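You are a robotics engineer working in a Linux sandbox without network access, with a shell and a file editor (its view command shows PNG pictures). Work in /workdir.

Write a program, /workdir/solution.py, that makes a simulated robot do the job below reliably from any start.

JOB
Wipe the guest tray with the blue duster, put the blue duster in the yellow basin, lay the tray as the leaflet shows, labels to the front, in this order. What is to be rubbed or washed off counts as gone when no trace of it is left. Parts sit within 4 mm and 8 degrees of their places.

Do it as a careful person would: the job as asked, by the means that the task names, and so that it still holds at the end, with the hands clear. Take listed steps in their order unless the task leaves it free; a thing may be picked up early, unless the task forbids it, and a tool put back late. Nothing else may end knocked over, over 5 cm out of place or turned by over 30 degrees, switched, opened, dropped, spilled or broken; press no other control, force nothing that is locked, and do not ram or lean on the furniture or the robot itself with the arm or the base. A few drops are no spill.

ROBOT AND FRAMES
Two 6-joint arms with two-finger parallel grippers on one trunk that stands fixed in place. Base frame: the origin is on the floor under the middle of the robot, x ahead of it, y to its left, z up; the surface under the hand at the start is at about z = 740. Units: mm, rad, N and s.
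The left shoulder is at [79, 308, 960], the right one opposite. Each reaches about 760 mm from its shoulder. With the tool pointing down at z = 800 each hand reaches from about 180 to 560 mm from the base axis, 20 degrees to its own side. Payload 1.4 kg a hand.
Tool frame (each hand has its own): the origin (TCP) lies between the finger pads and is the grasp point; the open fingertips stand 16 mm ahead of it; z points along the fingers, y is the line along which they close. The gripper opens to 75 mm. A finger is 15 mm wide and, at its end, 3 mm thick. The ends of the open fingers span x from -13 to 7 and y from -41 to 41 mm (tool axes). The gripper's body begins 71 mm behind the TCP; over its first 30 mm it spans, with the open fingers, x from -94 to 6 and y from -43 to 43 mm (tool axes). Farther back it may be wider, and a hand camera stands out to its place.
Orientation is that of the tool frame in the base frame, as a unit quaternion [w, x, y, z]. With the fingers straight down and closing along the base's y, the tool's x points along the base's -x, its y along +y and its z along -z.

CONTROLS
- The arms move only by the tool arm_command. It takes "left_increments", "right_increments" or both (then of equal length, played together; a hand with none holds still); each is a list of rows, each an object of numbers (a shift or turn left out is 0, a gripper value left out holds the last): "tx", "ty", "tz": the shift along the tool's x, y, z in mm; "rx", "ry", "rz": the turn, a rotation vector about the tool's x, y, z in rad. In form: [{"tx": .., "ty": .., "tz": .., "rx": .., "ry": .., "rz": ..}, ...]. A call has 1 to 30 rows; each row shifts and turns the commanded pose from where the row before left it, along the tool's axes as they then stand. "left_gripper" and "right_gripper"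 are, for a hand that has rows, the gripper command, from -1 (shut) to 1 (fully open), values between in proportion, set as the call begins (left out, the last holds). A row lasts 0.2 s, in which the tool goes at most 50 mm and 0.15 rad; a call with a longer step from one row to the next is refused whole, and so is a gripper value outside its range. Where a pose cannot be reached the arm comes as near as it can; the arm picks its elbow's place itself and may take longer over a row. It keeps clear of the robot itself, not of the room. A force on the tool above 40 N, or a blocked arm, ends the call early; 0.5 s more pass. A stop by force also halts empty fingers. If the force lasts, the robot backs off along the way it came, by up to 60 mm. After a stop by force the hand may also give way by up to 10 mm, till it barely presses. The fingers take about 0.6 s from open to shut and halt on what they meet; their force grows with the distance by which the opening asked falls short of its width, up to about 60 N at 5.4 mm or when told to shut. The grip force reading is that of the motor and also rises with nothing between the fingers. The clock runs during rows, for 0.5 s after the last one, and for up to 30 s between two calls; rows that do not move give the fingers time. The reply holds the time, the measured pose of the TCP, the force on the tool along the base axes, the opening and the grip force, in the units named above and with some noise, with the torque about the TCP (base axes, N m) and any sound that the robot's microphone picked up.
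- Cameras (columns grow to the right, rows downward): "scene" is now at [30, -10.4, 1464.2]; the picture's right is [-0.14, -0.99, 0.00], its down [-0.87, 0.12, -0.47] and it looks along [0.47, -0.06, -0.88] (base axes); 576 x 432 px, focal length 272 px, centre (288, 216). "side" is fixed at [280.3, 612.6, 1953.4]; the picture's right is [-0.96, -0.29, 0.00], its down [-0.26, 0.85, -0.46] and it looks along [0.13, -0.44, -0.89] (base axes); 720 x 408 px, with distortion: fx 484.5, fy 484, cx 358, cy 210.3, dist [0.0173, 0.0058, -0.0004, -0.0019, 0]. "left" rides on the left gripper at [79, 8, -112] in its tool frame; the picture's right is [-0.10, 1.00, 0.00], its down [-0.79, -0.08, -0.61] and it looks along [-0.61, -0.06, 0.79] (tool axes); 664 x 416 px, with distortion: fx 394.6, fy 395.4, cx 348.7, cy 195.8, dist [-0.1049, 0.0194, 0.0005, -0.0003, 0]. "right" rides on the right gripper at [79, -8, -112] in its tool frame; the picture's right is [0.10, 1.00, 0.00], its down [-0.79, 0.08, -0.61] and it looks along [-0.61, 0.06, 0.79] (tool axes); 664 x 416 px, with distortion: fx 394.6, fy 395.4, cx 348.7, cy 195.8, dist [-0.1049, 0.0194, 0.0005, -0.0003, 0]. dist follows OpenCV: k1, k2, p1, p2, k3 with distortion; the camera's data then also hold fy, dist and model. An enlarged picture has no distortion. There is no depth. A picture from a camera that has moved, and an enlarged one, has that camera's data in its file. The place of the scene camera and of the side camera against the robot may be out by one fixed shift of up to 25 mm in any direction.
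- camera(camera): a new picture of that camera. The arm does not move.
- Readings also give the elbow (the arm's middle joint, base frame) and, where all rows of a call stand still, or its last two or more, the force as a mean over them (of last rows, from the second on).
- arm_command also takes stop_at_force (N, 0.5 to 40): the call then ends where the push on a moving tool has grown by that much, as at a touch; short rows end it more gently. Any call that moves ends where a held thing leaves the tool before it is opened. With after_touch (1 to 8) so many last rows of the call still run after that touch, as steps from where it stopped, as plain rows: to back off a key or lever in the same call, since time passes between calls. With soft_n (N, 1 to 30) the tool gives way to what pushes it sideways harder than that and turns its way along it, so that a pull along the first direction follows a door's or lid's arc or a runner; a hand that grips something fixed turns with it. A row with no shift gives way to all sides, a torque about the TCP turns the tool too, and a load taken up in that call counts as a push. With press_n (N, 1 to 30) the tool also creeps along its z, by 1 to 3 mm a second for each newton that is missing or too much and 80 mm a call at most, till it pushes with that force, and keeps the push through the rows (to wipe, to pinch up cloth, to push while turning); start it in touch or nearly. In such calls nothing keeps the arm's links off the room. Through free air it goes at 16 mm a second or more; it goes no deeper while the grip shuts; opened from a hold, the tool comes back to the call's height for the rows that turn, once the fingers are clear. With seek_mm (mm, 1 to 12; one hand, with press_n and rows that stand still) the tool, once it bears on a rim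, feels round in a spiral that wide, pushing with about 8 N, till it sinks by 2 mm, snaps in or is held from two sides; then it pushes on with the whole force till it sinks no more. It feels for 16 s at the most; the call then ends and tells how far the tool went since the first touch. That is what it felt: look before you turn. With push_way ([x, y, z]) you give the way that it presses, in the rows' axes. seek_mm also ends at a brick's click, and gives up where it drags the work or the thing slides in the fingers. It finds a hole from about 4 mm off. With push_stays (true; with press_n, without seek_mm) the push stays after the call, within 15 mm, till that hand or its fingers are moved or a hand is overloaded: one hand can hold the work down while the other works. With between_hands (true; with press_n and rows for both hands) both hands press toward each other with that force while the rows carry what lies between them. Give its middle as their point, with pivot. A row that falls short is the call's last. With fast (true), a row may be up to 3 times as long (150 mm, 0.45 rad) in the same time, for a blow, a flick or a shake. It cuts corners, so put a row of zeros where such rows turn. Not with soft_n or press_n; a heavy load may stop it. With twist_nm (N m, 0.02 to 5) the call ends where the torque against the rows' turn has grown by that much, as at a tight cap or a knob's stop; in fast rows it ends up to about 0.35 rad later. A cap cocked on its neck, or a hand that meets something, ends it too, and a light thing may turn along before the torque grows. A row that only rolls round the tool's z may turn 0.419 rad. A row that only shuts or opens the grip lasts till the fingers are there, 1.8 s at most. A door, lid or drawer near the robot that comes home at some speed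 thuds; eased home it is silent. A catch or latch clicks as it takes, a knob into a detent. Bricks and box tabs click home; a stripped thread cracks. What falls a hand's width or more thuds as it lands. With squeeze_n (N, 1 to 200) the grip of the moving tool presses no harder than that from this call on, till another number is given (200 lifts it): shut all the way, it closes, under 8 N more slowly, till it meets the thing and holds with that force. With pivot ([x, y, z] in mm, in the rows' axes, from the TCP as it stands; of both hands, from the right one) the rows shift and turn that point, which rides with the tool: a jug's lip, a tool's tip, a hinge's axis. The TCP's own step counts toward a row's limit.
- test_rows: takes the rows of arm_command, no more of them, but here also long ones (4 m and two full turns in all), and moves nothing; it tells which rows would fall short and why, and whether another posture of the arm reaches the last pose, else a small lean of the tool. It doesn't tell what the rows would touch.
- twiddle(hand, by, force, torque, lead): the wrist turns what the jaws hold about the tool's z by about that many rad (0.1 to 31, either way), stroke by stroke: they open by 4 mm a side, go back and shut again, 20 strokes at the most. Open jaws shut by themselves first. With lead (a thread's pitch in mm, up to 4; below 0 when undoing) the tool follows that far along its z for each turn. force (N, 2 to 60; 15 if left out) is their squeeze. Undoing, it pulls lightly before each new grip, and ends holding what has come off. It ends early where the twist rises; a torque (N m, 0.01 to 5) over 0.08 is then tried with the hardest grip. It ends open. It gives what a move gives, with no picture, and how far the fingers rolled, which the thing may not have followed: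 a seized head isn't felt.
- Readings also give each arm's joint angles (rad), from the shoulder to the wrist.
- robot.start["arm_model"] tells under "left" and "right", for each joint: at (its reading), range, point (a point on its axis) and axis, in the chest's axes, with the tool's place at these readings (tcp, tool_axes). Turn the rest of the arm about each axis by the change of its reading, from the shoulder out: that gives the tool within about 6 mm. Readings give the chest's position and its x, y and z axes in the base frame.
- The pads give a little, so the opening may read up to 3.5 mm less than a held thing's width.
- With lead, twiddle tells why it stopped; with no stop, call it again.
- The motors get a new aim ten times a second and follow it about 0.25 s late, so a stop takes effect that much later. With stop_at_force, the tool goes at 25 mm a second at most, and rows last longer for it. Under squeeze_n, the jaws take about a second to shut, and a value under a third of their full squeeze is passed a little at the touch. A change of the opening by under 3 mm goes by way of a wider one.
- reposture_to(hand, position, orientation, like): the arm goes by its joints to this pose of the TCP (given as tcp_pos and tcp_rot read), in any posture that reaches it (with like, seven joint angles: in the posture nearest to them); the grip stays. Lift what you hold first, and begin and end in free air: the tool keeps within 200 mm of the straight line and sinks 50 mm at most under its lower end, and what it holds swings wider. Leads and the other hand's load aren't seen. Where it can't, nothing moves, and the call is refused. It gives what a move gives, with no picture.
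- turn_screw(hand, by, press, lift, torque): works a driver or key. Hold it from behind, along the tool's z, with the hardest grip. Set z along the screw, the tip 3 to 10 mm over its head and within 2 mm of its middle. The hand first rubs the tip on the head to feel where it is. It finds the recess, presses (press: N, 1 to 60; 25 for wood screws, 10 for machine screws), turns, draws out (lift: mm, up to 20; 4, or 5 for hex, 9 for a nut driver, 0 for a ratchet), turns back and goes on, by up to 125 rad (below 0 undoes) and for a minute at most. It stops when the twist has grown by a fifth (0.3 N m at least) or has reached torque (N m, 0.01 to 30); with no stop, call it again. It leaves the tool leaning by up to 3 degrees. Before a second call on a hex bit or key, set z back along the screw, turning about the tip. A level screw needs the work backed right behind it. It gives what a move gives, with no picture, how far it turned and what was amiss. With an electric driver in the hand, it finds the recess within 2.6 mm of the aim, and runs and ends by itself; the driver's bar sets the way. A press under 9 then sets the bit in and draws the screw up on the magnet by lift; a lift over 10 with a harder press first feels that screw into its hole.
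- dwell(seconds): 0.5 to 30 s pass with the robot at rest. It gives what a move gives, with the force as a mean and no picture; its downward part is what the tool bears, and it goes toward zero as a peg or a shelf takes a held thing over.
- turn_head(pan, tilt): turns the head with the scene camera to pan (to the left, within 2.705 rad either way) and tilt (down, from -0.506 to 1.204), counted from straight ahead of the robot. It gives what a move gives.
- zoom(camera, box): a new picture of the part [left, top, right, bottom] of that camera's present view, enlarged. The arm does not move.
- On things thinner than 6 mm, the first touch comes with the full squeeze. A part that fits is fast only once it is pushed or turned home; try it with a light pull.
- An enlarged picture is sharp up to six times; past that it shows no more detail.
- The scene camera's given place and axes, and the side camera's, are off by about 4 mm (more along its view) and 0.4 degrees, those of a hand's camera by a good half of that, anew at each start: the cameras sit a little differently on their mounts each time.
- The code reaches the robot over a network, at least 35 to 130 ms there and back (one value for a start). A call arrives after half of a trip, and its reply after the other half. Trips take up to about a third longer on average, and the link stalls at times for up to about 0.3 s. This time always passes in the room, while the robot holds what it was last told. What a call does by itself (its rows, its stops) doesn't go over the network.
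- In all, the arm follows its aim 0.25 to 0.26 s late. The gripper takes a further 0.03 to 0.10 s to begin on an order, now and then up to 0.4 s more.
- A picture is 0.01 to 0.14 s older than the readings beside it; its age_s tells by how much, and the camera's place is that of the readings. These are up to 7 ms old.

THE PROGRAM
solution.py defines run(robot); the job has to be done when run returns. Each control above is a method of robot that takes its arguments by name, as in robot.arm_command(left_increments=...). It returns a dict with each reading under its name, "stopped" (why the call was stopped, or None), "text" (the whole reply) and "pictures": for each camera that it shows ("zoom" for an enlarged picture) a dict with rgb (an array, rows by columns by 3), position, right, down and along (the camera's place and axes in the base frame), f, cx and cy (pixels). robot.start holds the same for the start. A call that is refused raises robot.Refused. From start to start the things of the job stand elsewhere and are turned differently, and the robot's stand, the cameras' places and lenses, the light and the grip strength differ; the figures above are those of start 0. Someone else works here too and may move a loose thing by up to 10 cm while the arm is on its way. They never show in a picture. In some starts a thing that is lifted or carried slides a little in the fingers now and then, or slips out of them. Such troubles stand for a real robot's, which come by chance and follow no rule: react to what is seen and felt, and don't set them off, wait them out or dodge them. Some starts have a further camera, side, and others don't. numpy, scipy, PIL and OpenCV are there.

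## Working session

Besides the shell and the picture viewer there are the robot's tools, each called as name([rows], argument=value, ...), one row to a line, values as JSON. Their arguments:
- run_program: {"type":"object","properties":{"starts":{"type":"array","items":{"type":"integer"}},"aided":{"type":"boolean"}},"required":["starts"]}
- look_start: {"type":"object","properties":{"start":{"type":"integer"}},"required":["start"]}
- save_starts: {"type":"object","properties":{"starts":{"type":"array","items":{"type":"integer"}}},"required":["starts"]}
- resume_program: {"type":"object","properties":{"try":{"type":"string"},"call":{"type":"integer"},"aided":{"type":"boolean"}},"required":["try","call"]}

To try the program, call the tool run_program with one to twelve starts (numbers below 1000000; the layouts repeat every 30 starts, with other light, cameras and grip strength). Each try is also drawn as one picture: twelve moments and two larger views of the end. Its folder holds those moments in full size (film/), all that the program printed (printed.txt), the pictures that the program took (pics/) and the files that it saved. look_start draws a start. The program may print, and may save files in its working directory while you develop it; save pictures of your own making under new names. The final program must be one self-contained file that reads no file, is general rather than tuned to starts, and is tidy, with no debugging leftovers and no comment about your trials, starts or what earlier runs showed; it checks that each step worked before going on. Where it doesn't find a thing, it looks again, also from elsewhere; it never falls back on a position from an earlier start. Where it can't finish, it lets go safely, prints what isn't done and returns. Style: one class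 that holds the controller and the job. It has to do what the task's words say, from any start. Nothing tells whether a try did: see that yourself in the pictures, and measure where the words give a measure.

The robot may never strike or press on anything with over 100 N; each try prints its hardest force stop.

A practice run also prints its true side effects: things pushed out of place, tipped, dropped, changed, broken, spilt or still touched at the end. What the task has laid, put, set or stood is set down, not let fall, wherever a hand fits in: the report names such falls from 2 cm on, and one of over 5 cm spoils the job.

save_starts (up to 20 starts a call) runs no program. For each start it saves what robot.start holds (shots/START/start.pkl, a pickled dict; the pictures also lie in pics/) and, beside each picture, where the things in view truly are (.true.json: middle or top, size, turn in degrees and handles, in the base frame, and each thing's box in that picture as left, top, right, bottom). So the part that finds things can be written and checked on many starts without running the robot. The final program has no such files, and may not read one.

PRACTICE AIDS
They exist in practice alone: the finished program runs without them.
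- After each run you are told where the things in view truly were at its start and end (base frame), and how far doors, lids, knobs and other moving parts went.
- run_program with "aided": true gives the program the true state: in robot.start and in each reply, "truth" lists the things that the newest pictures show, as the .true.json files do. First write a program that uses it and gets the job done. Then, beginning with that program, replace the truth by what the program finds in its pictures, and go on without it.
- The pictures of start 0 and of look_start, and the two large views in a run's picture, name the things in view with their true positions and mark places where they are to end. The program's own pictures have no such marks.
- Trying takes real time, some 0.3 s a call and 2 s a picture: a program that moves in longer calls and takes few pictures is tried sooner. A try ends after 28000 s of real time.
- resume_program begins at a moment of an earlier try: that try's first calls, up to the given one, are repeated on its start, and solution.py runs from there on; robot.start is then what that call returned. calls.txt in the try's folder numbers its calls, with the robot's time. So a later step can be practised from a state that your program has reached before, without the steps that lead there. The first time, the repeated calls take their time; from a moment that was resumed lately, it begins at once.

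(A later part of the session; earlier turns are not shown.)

```bash
cd /workdir; cat dev/vision.py dev/arm.py
```

```text
# ---------------------------------------------------------------- pictures

def make_view(picture, T):
    """A picture with its camera's pose; its blinds are the parts of the robot that hide things in it."""
    rgb = picture["rgb"].astype(np.float32)
    return Record(rgb=rgb, smooth=cv2.GaussianBlur(rgb, (0, 0), 0.7), T=T, f=picture["f"], blinds=[PLATE],
                  centre=np.array([picture["cx"], picture["cy"]]) - 0.5)


def given_pose(picture):
    return squared(pose(np.c_[picture["right"], picture["down"], picture["along"]], picture["position"]))


def project(view, points):
    local = (points - view.T[:3, 3]) @ view.T[:3, :3]
    depth = np.maximum(local[..., 2], 1.0)
    return view.centre + view.f * local[..., :2] / depth[..., None], depth


def on_level(view, pixels, z):
    """Where the rays through these pixels meet the level z."""
    pixels = np.asarray(pixels, float)
    rays = np.concatenate([(pixels - view.centre) / view.f, np.ones_like(pixels[..., :1])], -1)
    rays = rays @ view.T[:3, :3].T
    return view.T[:3, 3] + rays * ((z - view.T[2, 3]) / rays[..., 2:])


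def in_frame(view, pixels, margin=2):
    size = np.array(view.rgb.shape[1::-1])
    return ((pixels > margin) & (pixels < size - 1 - margin)).all(-1)


def sample(image, pixels):
    """Interpolated image values at a two-dimensional array of pixel positions."""
    pixels = pixels.astype(np.float32)
    return np.concatenate([cv2.remap(image, pixels[k:k + 30000], None, cv2.INTER_LINEAR,
                                     borderMode=cv2.BORDER_REPLICATE)
                           for k in range(0, len(pixels), 30000)])


def hidden(eye, points, screen, T, margin):
    """Which points lie behind or in the convex screen (grown by the margin) that stands at T."""
    middle, rays = apply(T, screen.middle) - eye, points - eye
    near = middle @ middle - (rays @ middle) ** 2 / dot(rays, rays) < (screen.radius + 2 * abs(margin)) ** 2
    if near.any():
        start = screen.planes[:, :3] @ apply(inv(T), eye) + screen.planes[:, 3] - margin
        rate = rays[near] @ T[:3, :3] @ screen.planes[:, :3].T
        cross = -start / np.where(np.abs(rate) < 1e-9, 1e-9, rate)
        enter = np.where(rate < 0, cross, 0).max(1)
        near[near] = enter < np.minimum(np.where(rate >= 0, cross, 1).min(1), 1)
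    return near


def contour(shape, T, eye):
    """Points and tangents of the edges that a shape at T shows to an eye."""
    eye = apply(inv(T), eye)
    edges = shape.edges
    points, tangents, first, second = (edges[:, k:k + 3] for k in (0, 3, 6, 9))
    sight = unit(eye - points)
    a, b = dot(first, sight) > 0, dot(second, sight) > 0
    middle = unit(first + second)
    across = unit(np.cross(tangents, sight))
    across *= np.sign(dot(across, middle))[:, None]
    points = points + edges[:, 12:] * np.where((a & b)[:, None], middle, across)
    shown = (a | b) & ~(a & b & (edges[:, 12] > 1.6))
    points, tangents = [points[shown]], [tangents[shown]]
    z, radius, slope = shape.wall.T
    cosine = (radius + slope * (eye[2] - z)) / max(np.hypot(*eye[:2]), 1e-6)
    z, radius, slope, cosine = (v[np.abs(cosine) < 0.98] for v in (z, radius, slope, cosine))
    for side in (-1, 1):
        angle = np.arctan2(eye[1], eye[0]) + side * np.arccos(cosine)
        c, s = np.cos(angle), np.sin(angle)
        points.append(np.c_[radius * c, radius * s, z])
        tangents.append(unit(np.c_[slope * c, slope * s, np.ones_like(z)]))
    points, tangents = np.vstack(points), np.vstack(tangents)
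    for screen in shape.screens:
        shown = ~hidden(eye, points, screen, np.eye(4), -0.6)
        points, tangents = points[shown], tangents[shown]
    return apply(T, points), tangents @ T[:3, :3].T


def unobstructed(eye, points, owners, things):
    """Which points no thing hides; owners holds for each point the id of the thing it lies on."""
    shown = np.ones(len(points), bool)
    for thing in things:
        for screen in thing.shape.screens:
            shown &= (owners == id(thing)) | ~hidden(eye, points, screen, thing.T, thing.shape.halo)
    return shown


def visible_edges(view, things, screens):
    """The edges that the picture should show, each with the number of its thing."""
    eye = view.T[:3, 3]
    found = [contour(thing.shape, thing.T, eye) for thing in things]
    points, tangents = (np.vstack([f[k] for f in found]) for k in (0, 1))
    numbers = np.repeat(np.arange(len(things)), [len(f[0]) for f in found])
    pixels, depth = project(view, points)
    along = project(view, points + tangents)[0] - pixels
    keep = in_frame(view, pixels) & (depth > 30) & (np.linalg.norm(along, axis=1) * depth > 0.2 * view.f)
    if keep.any():
        keep[keep] = unobstructed(eye, points[keep], np.array([id(thing) for thing in things])[numbers[keep]], screens)
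    return Record(points=points[keep], pixels=pixels[keep], depth=depth[keep], numbers=numbers[keep],
                  normals=unit(along[keep])[:, ::-1] * [1, -1])


def edge_profiles(view, edges, reach):
    """How strongly the colour steps across each edge, at offsets from -reach to reach pixels."""
    offsets = np.arange(-reach - 1, reach + 2)[None, :, None]
    line = edges.pixels[:, None] + offsets * edges.normals[:, None]
    along = edges.normals[:, None, ::-1] * [1, -1]
    before, centre, after = (sample(view.smooth, line + k * along) for k in (-1.5, 0, 1.5))
    colour = (before + centre + after) / 3
    level = cv2.blur(colour.mean(-1), (5, 1))[:, 1:-1] + 20

    def size(step):
        grey = step.mean(-1, keepdims=True)
        return np.sqrt(grey[..., 0] ** 2 + 1.5 * ((step - grey) ** 2).sum(-1)) / level

    across, lengthwise = size(colour[:, 2:] - colour[:, :-2]), size((after - before)[:, 1:-1])
    return np.maximum(across - 0.5 * lengthwise, 0) * in_frame(view, line[:, 1:-1], 1)


def edge_peaks(profiles):
    """Saturated strength of each local maximum of the profiles, and its refined offset."""
    before, here, after = profiles[:, :-2], profiles[:, 1:-1], profiles[:, 2:]
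    peak = (here >= before) & (here > after)
    shift = 0.5 * (before - after) / np.minimum(before - 2 * here + after, -1e-6)
    offset = np.arange(here.shape[1]) - here.shape[1] // 2 + np.where(peak, shift, 0)
    rival = maximum_filter1d(here, 9, axis=1)
    return peak * here ** 2 / (here ** 2 + 0.05 ** 2) * np.sqrt(here / (rival + 1e-6)), offset


def edge_rates(view, edges, pivot):
    """Pixels that each edge moves across itself for a shift of, and a turn about, the pivot."""
    R = view.T[:3, :3]
    ray = (edges.pixels - view.centre) / view.f
    slope = np.c_[edges.normals, -dot(edges.normals, ray)] * (view.f / edges.depth)[:, None] @ R.T
    return np.c_[slope, np.cross(edges.points - pivot, slope)]


def reach_of(rates):
    """Pixels by which most edges move for a step as large as expected."""
    return np.percentile(np.linalg.norm(rates, axis=1), 80) if len(rates) > 12 else 0.0


def search_step(strength, rates, rng):
    """The step, in units of its prior spread, that puts the most edges on colour steps."""
    size, middle = rates.shape[1], strength.shape[1] // 2
    if reach_of(rates) < 1.5:
        return np.zeros(size)
    rows = rng.permutation(len(rates))[:65 * size]
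    strength, rates = strength[rows], rates[rows]
    extent = np.sqrt((rates ** 2).sum(1).mean())
    stiffness = rates.T @ rates / len(rates)
    steps = np.vstack([np.zeros(size), 1.2 * rng.standard_normal((40 * size ** 2, size))])
    for blur in np.geomspace(max(extent / 3, 1.5), 0.9, size + 1):
        blurred = strength.copy()
        for d in range(-int(3 * blur), int(3 * blur) + 1):
            blurred = np.maximum(blurred, np.roll(strength, d, 1) * np.exp(-0.5 * (d / blur) ** 2))
        blurred -= 0.7 * blurred.mean(1, keepdims=True)
        columns = np.clip(np.rint(steps @ rates.T).astype(int) + middle, 0, 2 * middle)
        scores = blurred[np.arange(len(rows)), columns].mean(1) - 0.024 * (steps ** 2).mean(1)
        best = steps[np.argsort(-scores)[:size ** 2]]
        jitter = np.linalg.cholesky(np.linalg.inv(stiffness / (0.4 * blur) ** 2 + 4 * np.eye(size)))
        steps = np.vstack([best, np.repeat(best, 25, 0) + rng.standard_normal((25 * len(best), size)) @ jitter.T])
    return best[0]


def refine_step(strength, offset, rates, noise, width, gone, step):
    """Improves a step, which adds to one gone before, by the colour steps next to the edges."""
    rows = np.arange(len(rates))
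    for _ in range(5):
        match = strength / (1 + ((offset - (rates @ step)[:, None]) / width) ** 2) ** 2
        column = match.argmax(1)
        weight = match[rows, column] / noise / 3
        certainty = rates.T @ (rates * weight[:, None]) + np.eye(len(step))
        step = np.linalg.solve(certainty, rates.T @ (weight * offset[rows, column]) - gone)
    return step, certainty


def level_spread(thing, shift):
    """The spread of sliding and turning for a thing whose ends may be off by a shift."""
    round_one = thing.shape.turns == ROUND and abs(thing.T[2, 2]) > 0.9
    return np.array([shift, shift, 1e-4 if round_one else shift / max(0.7 * thing.shape.radius, 40)])


def fit(view, things, screens, pivot, prior, loose=False):
    """Moves the things as one body until their edges lie on the picture's.

    The prior is the covariance of a shift of, and a turn about, the pivot. If they are loose, each
    may also slide and turn by itself as far as its doubt allows. The result holds the common step
    and what the picture tells of it (information), the share of the edges that was found (support),
    and for each thing its own pose, doubt, support and count of edges.
    """
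    rng = np.random.default_rng(0)
    root = np.linalg.cholesky(prior)
    moved = [Record(shape=thing.shape, T=thing.T) for thing in things]
    others = [s for s in screens if not any(s is thing for thing in things)]
    spreads = np.array([level_spread(thing, thing.doubt) for thing in things if loose]).reshape(-1, 3)
    gone = np.zeros(6 + spreads.size)
    result = Record(step=np.zeros(6), information=np.zeros((6, 6)), support=0.0, count=0, motion=np.eye(4),
                    each=[Record(T=thing.T, doubt=np.inf, support=0.0, count=0) for thing in things])
    for stage, scale, width in (("all", 1.0, 2.5), ("all", 0.25, 2.5), ("each", 1.0, 1.5), ("each", 0.0, 1.0)):
        edges = visible_edges(view, moved, moved + others)
        if len(edges.points) < 12:
            break
        rates = np.zeros((len(edges.points), len(gone)))
        rates[:, :6] = edge_rates(view, edges, pivot + result.step[:3]) @ root
        groups = [(edges.numbers >= 0, slice(0, 6))] if stage == "all" else []
        for k in np.unique(edges.numbers) if loose and stage == "each" else ():
            groups.append((edges.numbers == k, slice(6 + 3 * k, 9 + 3 * k)))
            rates[groups[-1]] = edge_rates(view, edges, middle_of(moved[k]))[groups[-1][0]][:, [0, 1, 5]] * spreads[k]
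        extent = scale * max((reach_of(rates[group]) for group in groups), default=0.0)
        strength, offset = edge_peaks(edge_profiles(view, edges, int(min(3 * extent, 120)) + 7))
        step = np.zeros(len(gone))
        for rows, columns in groups:
            step[columns] = scale * search_step(strength[rows], scale * rates[rows, columns], rng)
        noise = 0.5 ** 2 + (0.3 * view.f / edges.depth) ** 2
        step, certainty = refine_step(strength, offset, rates, noise, width, gone, step)
        gone += step
        found = (strength * np.exp(-(offset - (rates @ step)[:, None]) ** 2 / (4 * noise[:, None]))).max(1)
        left = np.linalg.inv(certainty)
        result.step, result.support, result.count = root @ gone[:6], found.mean(), len(found)
        result.information = np.linalg.inv(root @ left[:6, :6] @ root.T) - np.linalg.inv(prior)
        result.motion = twist(result.step, pivot)
        for k, (thing, copy, own) in enumerate(zip(things, moved, result.each)):
            if loose:
                x, y, turn = gone[6 + 3 * k:9 + 3 * k] * spreads[k]
                own.T = twist(np.array([x, y, 0, 0, 0, turn]), middle_of(thing)) @ thing.T
                own.doubt = thing.doubt * np.sqrt(np.diag(left)[6 + 3 * k:8 + 3 * k].max())
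            copy.T = result.motion @ own.T
            own.count = np.count_nonzero(edges.numbers == k)
            own.support = found[edges.numbers == k].sum() / max(own.count, 1)
    return result




# ---------------------------------------------------------------- the arms
# Joints, from the shoulder out: swing, lift, elbow, wrist pitch, wrist roll, spin. The elbow is
# kept bent, since a nearly straight arm follows its commands poorly.

SIDES = {"left": 1.0, "right": -1.0}
JOINT_AXES = (2, 1, 1, 1, 0, 2)
LINKS = np.array([[20, 0, 0], [0, 0, 264], [-60, 0, 245], [0, 0, 74], [0, 0, 0], [44, 0, 166.3]])
JOINT_LOW = np.array([-2.55, -1.53, 0.58, -1.536, -1.53, -2.059])
JOINT_HIGH = np.array([2.55, 2.05, 3.05, 1.536, 1.53, 2.059])
FRICTION = np.array([4.5, 15.5, 6.5, 7.5, 9.3, 6.3]) / 1000
SAG = np.array([0.0, -1.3, -2.6, 0.0, 0.0, 0.0]) / 1000
SCATTER = np.array([1.8, 3.5, 4.5, 3.5, 2.2, 2.6]) / 1000
BACKLASH = np.array([2.4, 0.9, 0.4, 0.8, 1.5, 1.0]) / 1000
FULL_OPENING = 75.0


def chain(side, q):
    """Points on the joints' axes, the axes and the tool's pose, for one or many sets of angles."""
    R, p = np.eye(3), np.array([60, 300 * side, 960]) + np.zeros(q.shape[:-1] + (3,))
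    points, axes = [], []
    for k, (axis, link) in enumerate(zip(JOINT_AXES, LINKS)):
        R = R @ about(axis, q[..., k])
        points.append(p)
        axes.append(R[..., axis])
        p = p + R @ link
    return np.stack(points, -2), np.stack(axes, -2), pose(R, p)


def tool_pose(side, q):
    return chain(side, q)[2]


def bending(q):
    """How far the joints give under the arm's weight, beyond what their readings show."""
    upper, fore, wrist = np.moveaxis(np.cumsum(q[..., 1:4], -1), -1, 0)
    loads = np.stack([np.sin(upper), np.sin(fore - 0.24), np.sin(wrist), np.sin(q[..., 4]) * np.cos(wrist)], -1)
    return loads @ np.array([[0, 6.4, 0, 0, 0, 0], [0, 3.9, 2.4, 0, 0, 0], [0, 1.4, 0.9, 12.2, 0, 0],
                             [0, 0, 0, 0, 11.1, 0]]) / 1000


def joint_rates(side, q, point):
    """How a point that rides on the tool shifts and turns with each joint."""
    points, axes, _ = chain(side, q)
    return np.c_[np.cross(axes, point - points), axes].T


def solve_joints(side, T, least_elbow=None):
    """Joint angles for one or many tool poses; not a number where the arm is too short.

    Given a least angle for the elbow, the arm falls short of a pose rather than stretch beyond it.
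    """
    wrist = T[..., :3, 3] - T[..., :3, :3] @ LINKS[5] - [60, 300 * side, 960]
    swing = np.arctan2(wrist[..., 1], wrist[..., 0])
    M = rz(-swing) @ T[..., :3, :3]
    pitch = np.arctan2(M[..., 0, 2], M[..., 2, 2]) % (2 * np.pi)
    out = np.hypot(wrist[..., 0], wrist[..., 1]) - LINKS[0, 0] - LINKS[3, 2] * np.sin(pitch)
    up = wrist[..., 2] - LINKS[3, 2] * np.cos(pitch)
    upper, fore = np.linalg.norm(LINKS[1:3], axis=1)
    cosine = (out ** 2 + up ** 2 - upper ** 2 - fore ** 2) / (2 * upper * fore)
    crook = np.arctan2(-LINKS[2, 0], LINKS[2, 2])
    if least_elbow is not None:
        cosine = np.minimum(cosine, np.cos(least_elbow - crook))
    bend = np.arccos(np.where(np.abs(cosine) < 1, cosine, np.nan))
    lift = np.arctan2(out, up) - np.arctan2(fore * np.sin(bend), upper + fore * cosine)
    elbow = bend + crook
    return np.stack([swing, lift, elbow, pitch - lift - elbow, -np.arcsin(M[..., 1, 2].clip(-1, 1)),
                     np.arctan2(M[..., 1, 0], M[..., 1, 1])], -1)


def joint_room(q):
    """How far the angles stay from the nearest limit."""
    return np.nan_to_num(np.minimum(q - JOINT_LOW, JOINT_HIGH - q).min(-1), nan=-1.0)


def read_joints(reply, name):
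    """The joint angles of a reply, refined by the tool's place, which is given more finely."""
    side, raw = SIDES[name], reply[name + "_joint angles"]
    q = np.array([-side * raw[0], raw[1], raw[3], raw[4], side * (np.pi / 2 - raw[5]), -side * raw[6]])
    place = tool_pose(side, q)[:3, 3]
    rates = joint_rates(side, q, place)[:3]
    return q + rates.T @ np.linalg.solve(rates @ rates.T + 300 ** 2 * np.eye(3),
                                         reply[name + "_tcp_pos"] - place)


def robot_joints(side, q):
    """The angles as the robot counts them."""
    return np.array([-side * q[0], q[1], 0, q[2], q[3], np.pi / 2 - side * q[4], -side * q[5]])


def row_between(A, B):
    step = inv(A) @ B
    return np.r_[step[:3, 3], rotvec(step[:3, :3])]


def joint_line(start, end, count):
    return start + (end - start) * np.linspace(0, 1, count + 1)[1:, None]


def tool_line(A, B, step, turn):
    """Poses that lead straight from A to B, at most a step and a turn apart."""
    move = between(A, B)
    count = int(max(np.linalg.norm(move[:3]) / step, np.linalg.norm(move[3:]) / turn)) + 1
    return np.array([twist(move * k / count, A[:3, 3]) @ A for k in range(1, count + 1)])


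def least_joints(rates, miss):
    """The joint steps that best make up for a miss, given that each joint that moves adds scatter."""
    best, lowest_cost = np.zeros(6), np.inf
    for code in range(1, 64):
        used = (code >> np.arange(6)) % 2 == 1
        step = np.zeros(6)
        step[used] = np.linalg.lstsq(rates[:, used], miss, rcond=None)[0]
        cost = ((rates @ step - miss) ** 2).sum() + ((rates * SCATTER)[:, used] ** 2).sum()
        if cost < lowest_cost and np.abs(step[used]).min() > 0.0016:
            best, lowest_cost = step, cost
    return best


def finger_section(z):
    """Back edge and thickness of a finger at this height along the tool."""
    levels = (-70, -50, -40, -30, -15, 0, 16)
    return (np.interp(z, levels, (-97, -86, -62, -50, -35, -22, -6)),
            np.interp(z, levels, (28, 28, 25, 18, 10, 6, 3)))


def hand_spheres():
    """Spheres that fill the hand: x, y, z, radius, and which way each moves as the fingers open."""
    rows = []
    for z in (14.5, 9, 3, -4, -12, -21, -31, -42, -56):
        back, thickness = finger_section(z)
        radius = thickness / 2
        count = int((7 - back - thickness) / max(thickness, 6)) + 2
        for x in np.linspace(back + radius, 7 - radius, count):
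            rows += [[x, side * radius, z, radius, side] for side in (-1, 1)]
    rows += [[x, y, -84, 15, 0] for x in np.linspace(-84, -6, 5) for y in (-30, -10, 10, 30)]
    rows += [[-44, 0, z, radius, 0] for z, radius in ((-115, 36), (-145, 38), (-172, 45))]
    rows += [[x, 0, -113, 9, 0] for x in (10, 27, 44, 61)]
    rows += [[79.5 + x, y, -113.5 + z, 8.5, 0] for y in (-13, 0, 13) for x, z in ((1, 6), (6, -1), (-1, -6), (-6, 1))]
    return np.array(rows)


HAND_SPHERES = hand_spheres()


def hand_points(opening):
    """Middles of the hand's spheres in the tool frame, for one or many openings."""
    sideways = np.asarray(opening, float)[..., None] / 2 * HAND_SPHERES[:, 4]
    return HAND_SPHERES[:, :3] + sideways[..., None] * [0, 1, 0]


def arm_spheres(side, q, tool, opening):
    """Middles and radii of spheres that fill the hand, the wrist and the forearm."""
    points = chain(side, q)[0]
    shares = np.array([[0.0], [0.25], [0.5], [0.75]])
    fore = points[..., 3:4, :] + shares * (points[..., 2:3, :] - points[..., 3:4, :])
    return (np.concatenate([apply(tool, hand_points(opening)), points[..., 4:5, :], fore], -2),
            np.r_[HAND_SPHERES[:, 3], [45] * 5])


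def hand_shape(opening):
    """The hand as something that hides things from a camera."""
    def section(z, side):
        back, thickness = finger_section(z)
        return [[x, side * (opening / 2 + y), z] for x in (7, back) for y in (0, thickness)]

    fingers = [convex(section(low, side) + section(high, side))
               for side in (-1, 1) for low, high in ((16, -15), (-15, -40), (-40, -70))]
    return Record(halo=3.0, screens=fingers + [box((-97, 8), (-45, 45), (-100, -68)),
                                               box((-84, -4), (-40, 40), (-215, -100))])


def arm_shape(side, q):
    """The links of an arm and its camera as something that hides things from the head."""
    points, _, T = chain(side, q)
    cube = box((-1, 1), (-1, 1), (-1, 1)).points
    links = [(points[1], points[2], 42), (points[2], points[3], 45), (points[3], points[4], 42),
             (apply(T, [0, 0, -113]), apply(T, [80, 0, -113]), 22)]
    return Record(halo=12.0, screens=[convex(np.r_[a + r * cube, b + r * cube]) for a, b, r in links])
```

```bash
cd /workdir; cat dev/detect.py; cat tmp/sim.py; cat tmp/tr.py
```

```text
# ---------------------------------------------------------------- finding things

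SEARCH_AREA = ((130, 900), (-750, 900))


def level_grid(area, step, z):
    (x0, x1), (y0, y1) = area
    x, y = np.meshgrid(np.arange(x0, x1, step), np.arange(y0, y1, step), indexing="ij")
    return np.stack([x, y, np.full(x.shape, z)], -1)


def table_colour(view, screens=()):
    """The commonest colour in the middle of the table, where nothing stands on it or hides it."""
    places = level_grid(((230, 740), (-520, 680)), 8, TABLE).reshape(-1, 3)
    pixels = project(view, places)[0]
    shown = in_frame(view, pixels) & unobstructed(view.T[:3, 3], places, np.zeros(len(places)), screens)
    for thing in screens:
        if thing.shape is TRAY or thing.shape is BASIN:
            shown &= distance(places, thing.shape.solids[1], thing.T) > 20
    colours = sample(view.smooth, pixels[None, shown if shown.sum() > 50 else slice(None)])[0]
    typical = np.median(colours, 0)
    for reach in (0.3, 0.2, 0.15):
        misses = np.abs(np.log((colours + 4) / (typical + 4))).max(1)
        typical = np.median(colours[misses <= max(reach, misses.min())], 0)
    return typical


def colour_maps(view, screens=()):
    """For each known colour, how likely each pixel has it; the maps are half the picture's size."""
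    logs = np.log((cv2.pyrDown(view.rgb) + 4) / (table_colour(view, screens) + 4)).astype(np.float32)
    red, blue, light = logs[..., 0] - logs[..., 1], logs[..., 2] - logs[..., 1], logs[..., 1]
    maps = {}
    for name, (r, b, level, level_spread) in COLOURS.items():
        size, angle = float(np.hypot(r, b)), np.arctan2(b, r)
        c, s = float(np.cos(angle)), float(np.sin(angle))
        along, across = 0.018 + 0.2 * size, 0.018 + 0.07 * size
        miss = (((c * red + s * blue - size) / along) ** 2 + ((c * blue - s * red) / across) ** 2
                + ((light - level) / level_spread) ** 2)
        maps[name] = (1 + miss / 8) ** -5.5 / (along * across * level_spread)
    total = sum(maps.values()) + 0.5
    return {name: likelihood / total for name, likelihood in maps.items()}


def silhouette(view, thing, scale=1.0):
    pixels = project(view, apply(thing.T, thing.shape.skin[:, :3]))[0]
    return cv2.convexHull(np.rint(pixels * scale).astype(np.int32))


def unclaimed(view, maps, sought, things):
    """The map of a thing's colour, made undecided where others stand and on areas too large for it."""
    likelihood = maps[sought.colour]
    size = int(1.1 * sought.shape.radius * view.f / (view.T[2, 3] - TABLE))
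    taken = np.uint8(cv2.morphologyEx(cv2.blur(likelihood, (5, 5)), cv2.MORPH_OPEN, np.ones((size, size))) > 0.3)
    covered = np.zeros_like(taken)
    for thing in things:
        if thing.shape is not TRAY:
            alike = sought.colour in (thing.colour, "white", "slate")
            cv2.fillConvexPoly(taken if alike else covered, silhouette(view, thing, 0.5), 1)
    likelihood = np.maximum(likelihood, covered * np.float32(0.3))
    return np.where(cv2.dilate(taken, np.ones((3, 3))), np.float32(0.3), likelihood)


def probe(view, image, places, offsets):
    """The values of a half-size map at each offset from each place."""
    a, b = (np.float32(v @ view.T[:3, :3]) for v in (places - view.T[:3, 3], offsets))
    scale = np.float32(view.f / 2) / (a[:, 2:] + b[:, 2])
    columns, rows = ((a[:, k, None] + b[:, k]) * scale + np.float32(view.centre[k] / 2) for k in (0, 1))
    return np.concatenate([cv2.remap(image, columns[k:k + 30000], rows[k:k + 30000], cv2.INTER_LINEAR)
                           for k in range(0, len(places), 30000)])


def colour_scores(view, likelihood, shape, rest, places, yaws):
    """For places and turns: how much more of its colour a shape would cover than lie beside it."""
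    skin = shape.skin[shape.tinted & (shape.skin[:, 3:] @ rest[2, :3] > -0.5)]
    skin = skin[np.linspace(0, len(skin) - 1, min(len(skin), 71)).astype(int)]
    footprint = apply(rest, shape.skin[:, :3])
    outward = rz(np.arange(16) * np.pi / 8 + 0.13)[:, :, 0]
    beside = (footprint[(footprint @ outward.T).argmax(0)] + 9 * outward) * [1, 1, 0]
    beside = np.r_[beside, (beside + np.roll(beside, 1, 0)) / 2]
    outward = np.r_[outward, unit(outward + np.roll(outward, 1, 0))]
    beside, outward = np.r_[beside, beside + footprint[:, 2].max() * UP], np.r_[outward, -outward] + 0.1 * UP
    sight = np.float32(unit(view.T[:3, 3] - places))

    def mean(points, normals):
        facing = np.clip(sight @ np.float32(normals.T), -0.04, 0.25) + np.float32(0.041)
        return dot(probe(view, likelihood, places, points), facing) / facing.sum(1)

    return np.array([mean(apply(T @ rest, skin[:, :3]), skin[:, 3:] @ (T @ rest)[:3, :3].T)
                     - 0.7 * mean(apply(T, beside), apply(T, outward)) for T in pose(rz(yaws))]).T


def best_poses(scores, places, yaws, apart, period, count, least):
    """The highest scoring level poses that differ from each other."""
    found = []
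    while len(found) < count and scores.max() > least:
        i, j = np.unravel_index(scores.argmax(), scores.shape)
        found.append(flat(*places[i], yaws[j]))
        close = np.linalg.norm(places - places[i], axis=1) < apart
        scores[np.ix_(close, np.abs(wrap(yaws - yaws[j], period)) < 0.45)] = least
    return found


def propose(view, likelihood, shape, rest, area, count):
    """The most promising poses of a shape that lies in this way."""
    step = np.clip(shape.radius / 20, 3.5, 10)
    places = level_grid(area, step, TABLE).reshape(-1, 3)
    size = int((0.7 if shape is BASIN else 0.3) * shape.radius * view.f / (view.T[2, 3] - TABLE)) + 1
    near = cv2.dilate(cv2.blur(likelihood, (5, 5)), np.ones((size, size)))
    places = places[probe(view, near, places, apply(rest, shape.middle[None]))[:, 0] > 0.5]
    if not len(places):
        return []
    turns = shape.turns if abs(rest[2, 2]) > 0.9 else ONE_WAY
    yaws = np.zeros(1) if turns == ROUND else np.arange(0, 2 * np.pi / turns - 0.01, np.pi / 24)
    rough = colour_scores(view, likelihood, shape, rest, places, yaws[::6]).max(1)
    places = places[np.argsort(-rough)[:700]]
    scores = colour_scores(view, likelihood, shape, rest, places, yaws)
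    return [T @ rest for T in best_poses(scores, places, yaws, 3.5 * step, 2 * np.pi / turns, count, 0.2)]


def fit_level(view, thing, screens, shift):
    """Fits a thing that may only have slid and turned on what it stands on."""
    x, y, turn = level_spread(thing, shift)
    return fit(view, [thing], screens, middle_of(thing), spread(x, y, 0.01, 1e-4, 1e-4, turn))


def outweighs(result, rival, shape, margin):
    """Whether a fit has clearly more edges found than its rival, beyond those that chance would give."""
    gain = sum(sign * each.count * (each.support - 0.5 * shape.crisp) for sign, each in ((1, result), (-1, rival)))
    return gain > margin * max(result.count, rival.count)


def refit(view, thing, screens, shift):
    """A level fit. A holder with a row of like holes is also tried further along its length."""
    best = fit_level(view, thing, screens, shift)
    others = [screen for screen in screens if screen is not thing]
    doubtful = (thing.shape is STAND or thing.shape is RACK) and best.count > 25 and best.support < 0.85
    for slide in (-60, -45, -30, -15, 15, 30, 45, 60) if doubtful else ():
        trial = Record(shape=thing.shape, T=thing.T @ flat(slide, 0, 0))
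        result = fit_level(view, trial, others, 4.0)
        if outweighs(result, best, thing.shape, 0.03):
            best, result.motion = result, result.motion @ trial.T @ inv(thing.T)
    return best


def overlap(a, b):
    """Whether two things would stand in one another."""
    if np.linalg.norm(middle_of(a) - middle_of(b)) > a.shape.radius + b.shape.radius:
        return False
    for p, q in ((a, b), (b, a)):
        points = apply(p.T, np.r_[p.shape.skin[:, :3], (p.shape.skin[:, :3] + p.shape.middle) / 2])
        if any(distance(points, body, q.T).min() < -3 for body in q.shape.solids):
            return True
    return np.linalg.norm(middle_of(a) - middle_of(b)) < 8


def support_level(place, known):
    """The height of the table, or of the floor of the tray or the basin, at this place."""
    for thing in known:
        if thing.shape is TRAY or thing.shape is BASIN:
            body = thing.shape.solids[0]
            if (np.abs(apply(inv(thing.T), place)[:2]) < [body.length / 2, body.width / 2]).all():
                return thing.T[2, 3] + thing.shape.floor
    return TABLE


def candidates(view, maps, thing, known, rests, area, count):
    """Poses that a thing may have, each with a measure of how well the picture bears it out."""
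    likelihood = unclaimed(view, maps, thing, known)
    found = []
    for rest in rests:
        for T in propose(view, likelihood, thing.shape, rest, area, count):
            trial = Record(shape=thing.shape, colour=thing.colour, T=T)
            trial.T[2, 3] += support_level(middle_of(trial), known) - TABLE
            result = fit_level(view, trial, known + view.blinds, 4 + thing.shape.radius / 60)
            trial.T = result.motion @ trial.T
            turn = trial.T @ inv(rest)
            tint = colour_scores(view, likelihood, thing.shape, rest, turn[None, :3, 3],
                                 np.array([heading(turn)]))[0, 0]
            shown = result.count / len(contour(thing.shape, trial.T, view.T[:3, 3])[0])
            trial.merit = result.support / thing.shape.crisp * min(0.65 + 0.5 * tint, 1) * min(0.4 + shown, 1)
            found.append(trial)
    return found


def find(view, maps, missing, known, tumbled=False, area=SEARCH_AREA):
    """Gives those of the missing things that the picture shows their poses; the clearest go first."""
    missing, known = list(missing), list(known)
    for least, count in ((0.9, 3), (0.8, 5), (0.65, 7)):
        found = []
        for kind in {(id(thing.shape), thing.colour): thing for thing in missing}.values():
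            alike = sum(thing.shape is kind.shape and thing.colour == kind.colour for thing in missing)
            rests = kind.shape.rests if tumbled else kind.shape.rests[:1]
            found += candidates(view, maps, kind, known, rests, area, count * alike)
        for trial in sorted(found, key=lambda trial: -trial.merit):
            takers = [thing for thing in missing if thing.shape is trial.shape and thing.colour == trial.colour]
            if (takers and trial.merit > least and not any(overlap(trial, other) for other in known)
                    and sum(np.linalg.norm(place - middle_of(trial)) < 15 for place in takers[0].missed_at) < 2):
                takers[0].T, takers[0].doubt = trial.T, 2.5
                missing = [thing for thing in missing if thing is not takers[0]]
                known.append(takers[0])


def find_tray(view, maps, tray):
    """Finds the tray and corrects the camera's height and lean, so that it lies on the table."""
    mask = cv2.morphologyEx(cv2.medianBlur(maps["tray"], 3), cv2.MORPH_CLOSE, np.ones((13, 13)))
    mask = np.dstack([100 + 100 * cv2.pyrUp(mask)] * 3)
    masked = Record(rgb=mask, smooth=mask, T=view.T, f=view.f, centre=view.centre)
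    eye, trials = view.T[:3, 3], []
    for T in propose(view, maps["tray"], TRAY, np.eye(4), SEARCH_AREA, 2):
        points, outward = TRAY.edges[:, :3], TRAY.edges[:, 6:9]
        averted = (dot(outward, points) > 0) & (dot(outward, unit(apply(inv(T), eye) - points)) < 0.1)
        rim = Record(edges=TRAY.edges[averted], wall=TRAY.wall, screens=[])
        depth = np.outer(*[np.r_[unit(T[:3, 3] - eye), 0, 0, 0]] * 2)
        trial = Record(T=T)
        for picture, trial.shape, prior in (
                (masked, rim, spread(10, 10, 5, 0.001, 0.001, 0.06) + 25 ** 2 * depth),
                (masked, rim, spread(4, 4, 3, 0.004, 0.004, 0.01) + 12 ** 2 * depth),
                (view, TRAY, spread(1, 1, 1, 0.007, 0.007, 0.003) + 5 ** 2 * depth)):
            result = fit(picture, [trial], [PLATE], trial.T[:3, 3], prior)
            trial.T, trial.support = result.motion @ trial.T, result.support
        trials.append(trial)
    best = max(trials, key=lambda trial: trial.support, default=None)
    if best and best.support > 0.7 * TRAY.crisp:
        lean = twist(np.r_[0, 0, 0, np.cross(best.T[:3, 2], UP)], eye)
        level = lean @ best.T
        view.T = shifted(lean @ view.T, (TABLE - level[2, 3]) * UP)
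        away = level[:2, 1] @ level[:2, 3] > 0
        tray.T = flat(*level[:2, 3], TABLE, heading(level) + (0 if away else np.pi))


def find_leaflet(view, leaflet):
    """Finds the leaflet by its margin, which is brighter than what lies around it."""
    light = np.log(cv2.pyrDown(view.smooth).min(-1) + 10)
    points, outward = LEAFLET.edges[::2, :3], LEAFLET.edges[::2, 6:9]

    def contrast(places, R, chosen):
        inner, outer = (probe(view, light, places, (points + d * outward)[chosen] @ R.T) for d in (-4, 5))
        return np.tanh((inner - outer) / 0.15).mean(1)

    places = level_grid(SEARCH_AREA, 4, TABLE).reshape(-1, 3)
    rough = contrast(places, rz(-np.pi / 2), np.abs(points[:, 0]) < 45)
    places = places[np.argsort(-rough)[:2500]]
    yaws = np.arange(-0.5, 0.5, 0.02) - np.pi / 2
    scores = np.array([contrast(places, R, slice(None)) for R in rz(yaws)]).T
    for T in best_poses(scores, places, yaws, 20, 2 * np.pi, 3, 0.3):
        trial = Record(shape=LEAFLET, T=T)
        result = fit_level(view, trial, [PLATE], 4.0)
        if result.support > 0.6 * LEAFLET.crisp:
            leaflet.T = result.motion @ T
            return
from views import *
def arms_at(m=None,side=None):
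    st=pickle.load(open('/workdir/shots/0/start.pkl','rb')); A=[make_arm(n,st) for n in SIDES]
    for a in A:
        a.q=PARKED*[a.side,1,1,1,1,1]
        if m is not None and a.name==side: a.q=m['q']; a.gap=m['gap']
    return A
def world(run,s,k):
    f=glob.glob(f'/workdir/runs/{run}_start{s}/v{k:03d}*.jpg')[0]; v,W,m,st=load_view(f)
    m2=pickle.load(open(sorted(glob.glob(f'/workdir/runs/{run}_start{s}/v002*.pkl'))[0],'rb'))
    O=[apply(T,W[n].shape.skin[:,:3]) for n,T in m2['things'].items() if T is not None and n!='leaflet']
    return v,W,m,st,ConvexHull(np.vstack(O)[:,:2]).equations,arms_at(m,os.path.basename(f).split('_')[1])
def fmt(v): return None if v is None else f"<{v.kind} {v.arm.name} cost {v.cost:.1f} w{v.width:.0f} op{v.opening:.0f}/{v.release:.0f} drop {v.drop} tilt{np.degrees(np.arccos(np.clip(-v.tool[2, 2], -1, 1))):.0f} q{readings_for(v.arm,v.tool).round(2)} to {v.target[:3, 3].round()}>"
import re,sys
run,s=sys.argv[1:3]
a=int(sys.argv[3]) if len(sys.argv)>3 else 0
b=int(sys.argv[4]) if len(sys.argv)>4 else 10**9
L=open(f'/workdir/runs/{run}_start{s}/trace.txt').read().split('\n')
out=[];last=''
for i,l in enumerate(L,1):
    if not a<=i<=b: continue
    m=re.match(r'  look (v\d+)|  overview (v\d+)',l)
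    if m: last=m.group(1) or m.group(2)
    t=None
    if l.startswith('lay('): t=f'\n{i} {l[5:-2].upper()}:'
    elif l.startswith('take('): t='T['+re.sub(r'take\( [a-z ]+ <| to \[.*','',l).replace('cost ','c').replace('left','L').replace('right','R').replace('set aside','aside')+']'
    elif l.startswith('put('): t='P['+('lay' if '<lay' in l else 'aside')+']'
    elif 'take -> False' in l: t='Tx'+last
    elif 'enter -> False' in l: t='ex'
    elif 'enter -> True' in l: t='E'
    elif 'inspect -> False' in l: t='ix'+last
    elif 'sight -> False' in l: t='sx'+last
    elif l.startswith('survey'): t='S'
    elif l.startswith('visit'): t='V'
    elif 'FORGET' in l: t='F('+l.split('FORGET ')[1].split(' [')[0]+last+')'
    elif 'LYING' in l: t='LYING'+last
    elif 'LAID' in l: t=('NOT' if 'NOT' in l else 'OK')+re.sub(r'\s+',' ',l[l.index('['):]).replace('. ',' ')+last
    elif l.startswith('give_back'): t='GIVEBACK'
    elif 'left the' in l or 'slip' in l or 'thud' in l.lower(): t='<<'+l[-60:]+'>>'
    if t: out.append(t)
print(' '.join(out))
```

```bash
cd /workdir; cat dev/views.py; cat tmp/reg.py; sed -n 1,214p dev/debug.py
```

```text
from load import *
import json,re
def load_view(f):
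    m=pickle.load(open(f[:-3]+'pkl','rb')); c=m['centre']+0.5
    v=make_view(dict(rgb=cv2.imread(f)[:,:,::-1],f=m['f'],cx=c[0],cy=c[1]),m['T']); W=make_things()
    for n,T in m['things'].items(): W[n].T=T
    held=m.get('held'); st=[t for t in W.values() if t.T is not None and t.name!=held]
    if 'tool' in m:
        v.blinds.append(Record(T=m['tool'],shape=hand_shape(m['gap'])))
    v.screens=st+v.blinds
    if held:
        W[held].T=m['tool']@m['grip']; v.screens.append(Record(T=W[held].T,shape=W[held].shape))
    return v,W,m,st
def hand_views(d):
    """file, arm, given camera pose, lag"""
    J=[json.load(open(f)) for f in sorted(glob.glob(d+'/pics/*_zoom.json'),key=lambda f:int(os.path.basename(f).split('_')[0]))]
    J=[j for j in J if j['f']<600]; out=[]; lag={}; held=None
    for l in open(d+'/trace.txt'):
        m=re.match(r'  #\d+ [\d.]+ arm .*(left|right)_in?=.* lag \[([^]]*)\]',l)
        if m: lag[m.group(1)]=np.array(m.group(2).split(),float)
        m=re.match(r'  look (v\d+_(left|right)\S*) ',l)
        if m: out.append((f'{d}/{m.group(1)}.jpg',m.group(2),given_pose(J[len(out)]),lag.get(m.group(2),np.zeros(6))))
    assert len(out)==len(J),(len(out),len(J))
    return out
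from views import *
from det import NAME
def tp(t): return np.array(t.get('centre',t.get('top')),float)
def series(run,s):
    """file, meta, true middles and yaws in the program's frame"""
    F=sorted(glob.glob(f'/workdir/runs/{run}_start{s}/v*.pkl')); M=[pickle.load(open(f,'rb')) for f in F]; W=make_things(); X=None
    for f,m in zip(F,M):
        tr={NAME[k]:v for k,v in m.get('truth',{}).items() if k in NAME}
        if X is None:
            if m['things']['tray'] is None or 'tray' not in tr or m['things']['soap'] is None and m['things']['shampoo'] is None: continue
            P=[(apply(m['things'][n],W[n].shape.middle)[:2],tp(t)[:2]) for n,t in tr.items() if n in W and m['things'][n] is not None and n!='basin']
            A,B=(np.array([p[k] for p in P])@[1,1j] for k in (0,1)); ok=np.abs(A-B-np.median((A-B).real)-1j*np.median((A-B).imag))<10; A,B=A[ok],B[ok]
            z=((A-A.mean())*np.conj(B-B.mean())).sum(); z/=abs(z); E=m['things']['tray'][:2,3]@[1,1j]; c=E-z*(tp(tr['tray'])[:2]@[1,1j]); c=(c+A.mean()-z*B.mean())/2
            X=flat(c.real,c.imag,0,np.angle(z))
        true={}
        for n,t in tr.items():
            p=apply(X,tp(t)); names=[k for k in W if k==n or n in('coaster','glass') and k.endswith(n)]
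            pos=lambda k:m['tool']@m['grip'] if m.get('held')==k else m['things'][k]
            names=[k for k in names if pos(k) is not None]
            if names and n!='basin':
                k=min(names,key=lambda k:np.linalg.norm(apply(pos(k),W[k].shape.middle)-p))
                true[k]=Record(p=p,yaw=np.radians(t['yaw'])+heading(X),tilt=t.get('tilt',0),err=apply(pos(k),W[k].shape.middle)-p)
        yield f[:-3]+'jpg',m,true
STARTS=[0,1,5,6,7,13,14,15,16,17]
if __name__=='__main__':
    import collections
    D=collections.defaultdict(lambda:([],[])); H=[]
    for s in STARTS:
        for f,m,true in series('020',s):
            for n,c in m.get('clarity',{}).items():
                if n in true:
                    e=np.linalg.norm(true[n].err); k=n.split()[-1]+('*' if f.endswith(n.replace(' ','_')+'.jpg') else '')
                    if e<3: D[k][0].append(c)
                    elif e>7: D[k][1].append(c)
            if m.get('held') in true: H.append((s,os.path.basename(f)[:-4],true[m['held']].err))
    for k,(a,b) in sorted(D.items()): print(k.ljust(13),len(a),np.percentile(a,[1,5,20,50]) if a else '',' wrong',len(b),np.percentile(b,[50,80,95]) if b else '')
    E=np.array([h[2] for h in H]); print(len(E),np.percentile(np.linalg.norm(E[:,:2],axis=1),[50,80,95]),np.percentile(E[:,2],[5,20,50,80,95]))
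    for h in H:
        if 4<np.linalg.norm(h[2])<60: print(h[0],h[1],h[2].round(),end='; ')


# ---- development only
import pickle as _pickle
np.set_printoptions(precision=1, suppress=True, linewidth=200)
_count = [0]


def keep(view, name, things=None, **extra):
    _count[0] += 1
    f = f"v{_count[0]:03d}_{name}".replace(" ", "_")
    cv2.imwrite(f + ".jpg", view.rgb[:, :, ::-1].astype(np.uint8), [cv2.IMWRITE_JPEG_QUALITY, 96])
    _pickle.dump(dict(T=view.T, f=view.f, centre=view.centre,
                      things={n: t.T for n, t in (things or {}).items()}, **extra), open(f + ".pkl", "wb"))
    return f


_trace = open("trace.txt", "w", buffering=1)


def log(*words):
    print(*words, file=_trace)


class Late(BaseException):
    pass


_limit = 1700
_work = GuestTray.work


def _new_work(self):
    global _limit
    try:
        _work(self)
    except Late:
        print("LATE")
    _limit = 0


GuestTray.work = _new_work


class Traced:
    """Logs every call."""
    def __init__(self, robot, job):
        self._robot, self._job, self.start, self.Refused, self.n, self.clock = robot, job, robot.start, robot.Refused, 0, 0
        self.truth, self.scene = {}, False

    def __getattr__(self, name):
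        def call(**kw):
            r = getattr(self._robot, name)(**kw)
            self.n += 1
            if r.get("truth"):
                self.truth = {**(getattr(self, "truth", {}) if kw.get("camera") == "scene" and self.scene else {}), **{t["name"]: t for t in (r["truth"]["things"] if isinstance(r["truth"], dict) else r["truth"])}}
            self.scene = kw.get("camera") == "scene"
            if _limit and self.clock > _limit:
                raise Late()
            if "clock" in r:
                self.last, self.clock = r, r["clock"]
            if name in ("arm_command", "reposture_to"):
                arm = [a for a in self._job.arms if a.name + "_increments" in kw or kw.get("hand") == a.name][0]
                q = read_joints(r, arm.name)
                extra = [l for l in r["text"].split("\n") if not l.startswith(("left", "right", "clock", "chest", "head"))]
                opts = {k: (len(v) if k.endswith("ments") else round(v, 2) if isinstance(v, float) else v) for k, v in kw.items() if k not in ("position", "orientation")}
                log(f"  #{self.n} {r['clock']:.1f}", name[:3], *[f"{k[:7]}={v}" for k, v in opts.items()], "tcp", np.array(r[arm.name + "_tcp_pos"]).round(),
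                    "lag", ((solve_joints(arm.side, arm.command) - q) * 1000).round(), "F", r[arm.name + "_force"], "gap", r[arm.name + "_finger_gap"], r["stopped"] or "", *extra)
            return r
        return call


_init = GuestTray.__init__


def _traced_init(self, robot):
    _init(self, Traced(robot, self))


GuestTray.__init__ = _traced_init


def _fmt(v):
    if isinstance(v, Record):
        if hasattr(v, "kind"):
            return f"<{v.kind} {v.arm.name} cost {v.cost:.1f} w{v.width:.0f} op{v.opening:.0f}/{v.release:.0f} tilt{np.degrees(np.arccos(np.clip(-v.tool[2, 2], -1, 1))):.0f} to {v.target[:3, 3].round()}>"
        if hasattr(v, "support"):
            return f"<sup {v.support:.2f} n{v.count} {v.step[:3]} {(v.step[3:] * 1000).round()}>"
        return getattr(v, "name", "<>")
    if isinstance(v, list):
        return "[" + " ".join(_fmt(x) for x in v) + "]"
    if isinstance(v, float):
        return f"{v:.1f}"
    return "" if callable(v) or isinstance(v, np.ndarray) else str(v)


def _wrap(name, before=True):
    old = getattr(GuestTray, name)

    def new(self, *a, **k):
        if before:
            log(f"{name}(", *[_fmt(x) for x in a], ")")
        r = old(self, *a, **k)
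        if r is not None and name != "survey" and not (name in ("sight", "inspect") and r):
            log(f" {name} ->", _fmt(r))
        return r
    setattr(GuestTray, name, new)


for _n in ("take", "put", "rub", "lay", "draw", "visit", "survey", "give_back", "follow_tray"):
    _wrap(_n)
_wrap("enter")
for _n in ("insert", "line_up", "fit_grip", "settle", "sight", "inspect", "hindrances"):
    _wrap(_n, False)
_look, _overview, _fit_level = GuestTray.look, GuestTray.overview, fit_level


def _new_look(self, arm, sought=None):
    before = {t.name: t.T for t in self.standing()}
    view = _look(self, arm, sought)
    f = keep(view, arm.name + "_" + (arm.held.name if arm.held else sought.name if sought else ""), self.things, tool=true_tool(arm), gap=arm.gap,
             held=arm.held and arm.held.name, grip=arm.grip, truth=self.robot.truth, q=arm.q, clarity=view.clarity, doubts={n: t.doubt for n, t in self.things.items()})
    _last[0] = f
    notes = [f"{n}:{c:.2f}{(self.things[n].T - before[n])[:2, 3]}" for n, c in view.clarity.items()
             if c < 0.55 or sought and n == sought.name or np.linalg.norm((self.things[n].T - before[n])[:2, 3]) > 1.5]
    log("  look", f, _fmt(view.agreement), "" if view.agreement.placed else "UNPLACED", *notes, "DISTURBED" * self.disturbed)
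    return view


_last = [None]
_fit_grip = GuestTray.fit_grip


def _new_fit_grip(self, arm, view):
    r = _fit_grip(self, arm, view)
    m = _pickle.load(open(_last[0] + ".pkl", "rb"))
    m["grip"] = arm.grip
    _pickle.dump(m, open(_last[0] + ".pkl", "wb"))
    return r


GuestTray.fit_grip = _new_fit_grip


def _new_overview(self, points=None):
    view = _overview(self, points)
    log("  overview", keep(view, "scene", self.things, truth=self.robot.truth))
    return view


def fit_level(view, thing, screens, shift):
    r = _fit_level(view, thing, screens, shift)
    if hasattr(thing, "name") and (view.f < 600 or r.support < 0.6 * thing.shape.crisp or np.linalg.norm(r.step[:3]) > 2):
        log("   fit", thing.name, _fmt(r))
    return r


GuestTray.look, GuestTray.overview = _new_look, _new_overview
_find_marks = find_marks


def find_marks(*a):
    m = _find_marks(*a)
    print("marks", len(m), m[np.argsort(-m[:, 2])][:6] * [1, 1, 100] if len(m) < 40 else np.percentile(m[:, 2] * 100, [0, 10, 50, 90, 100]).round())
    return m



_forget, _read_label, _find, _lay = forget, read_label, find, GuestTray.lay


def forget(thing):
    if thing.T is not None:
        log("   FORGET", thing.name, thing.T[:3, 3].round())
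    _forget(thing)


def read_label(view, thing, screens):
    _read_label(view, thing, screens)
    if thing.label is not None and view.f < 600:
        log("   label", thing.name, np.degrees(label_guess(thing)).round())


def find(view, maps, missing, known, *a):
    _find(view, maps, missing, known, *a)
    log("   find", *[f"{t.name}:" + ("-" if t.T is None else f"{t.T[:3, 3].round()}{'' if upright(t.T) else 'LYING'}") for t in missing])


def _new_lay(self, thing):
    try:
        _lay(self, thing)
    except Exception:
        import traceback
        print(traceback.format_exc()[-700:])
        log(traceback.format_exc())
        for arm in self.arms:
            if arm.held:
                self.give_back(arm)
    if thing.T is not None and self.ready(thing):
        m = inv(home_pose(thing)) @ thing.T
        log(" LAID" if self.laid(thing) else " NOT LAID", thing.name, m[:3, 3], "due", (thing.T - due_pose(thing))[:2, 3], round(np.degrees(np.abs(wrap(label_turns(thing) - heading(m))).min()), 1))


GuestTray.lay = _new_lay
_finish = GuestTray.finish


def _new_finish(self):
    _finish(self)
    print(round(self.robot.clock), "s; tries", "".join(str(p.tries) for p in self.parts))
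    _pickle.dump({n: (t.T, t.label) for n, t in self.things.items()}, open("end.pkl", "wb"))


GuestTray.finish = _new_finish
```

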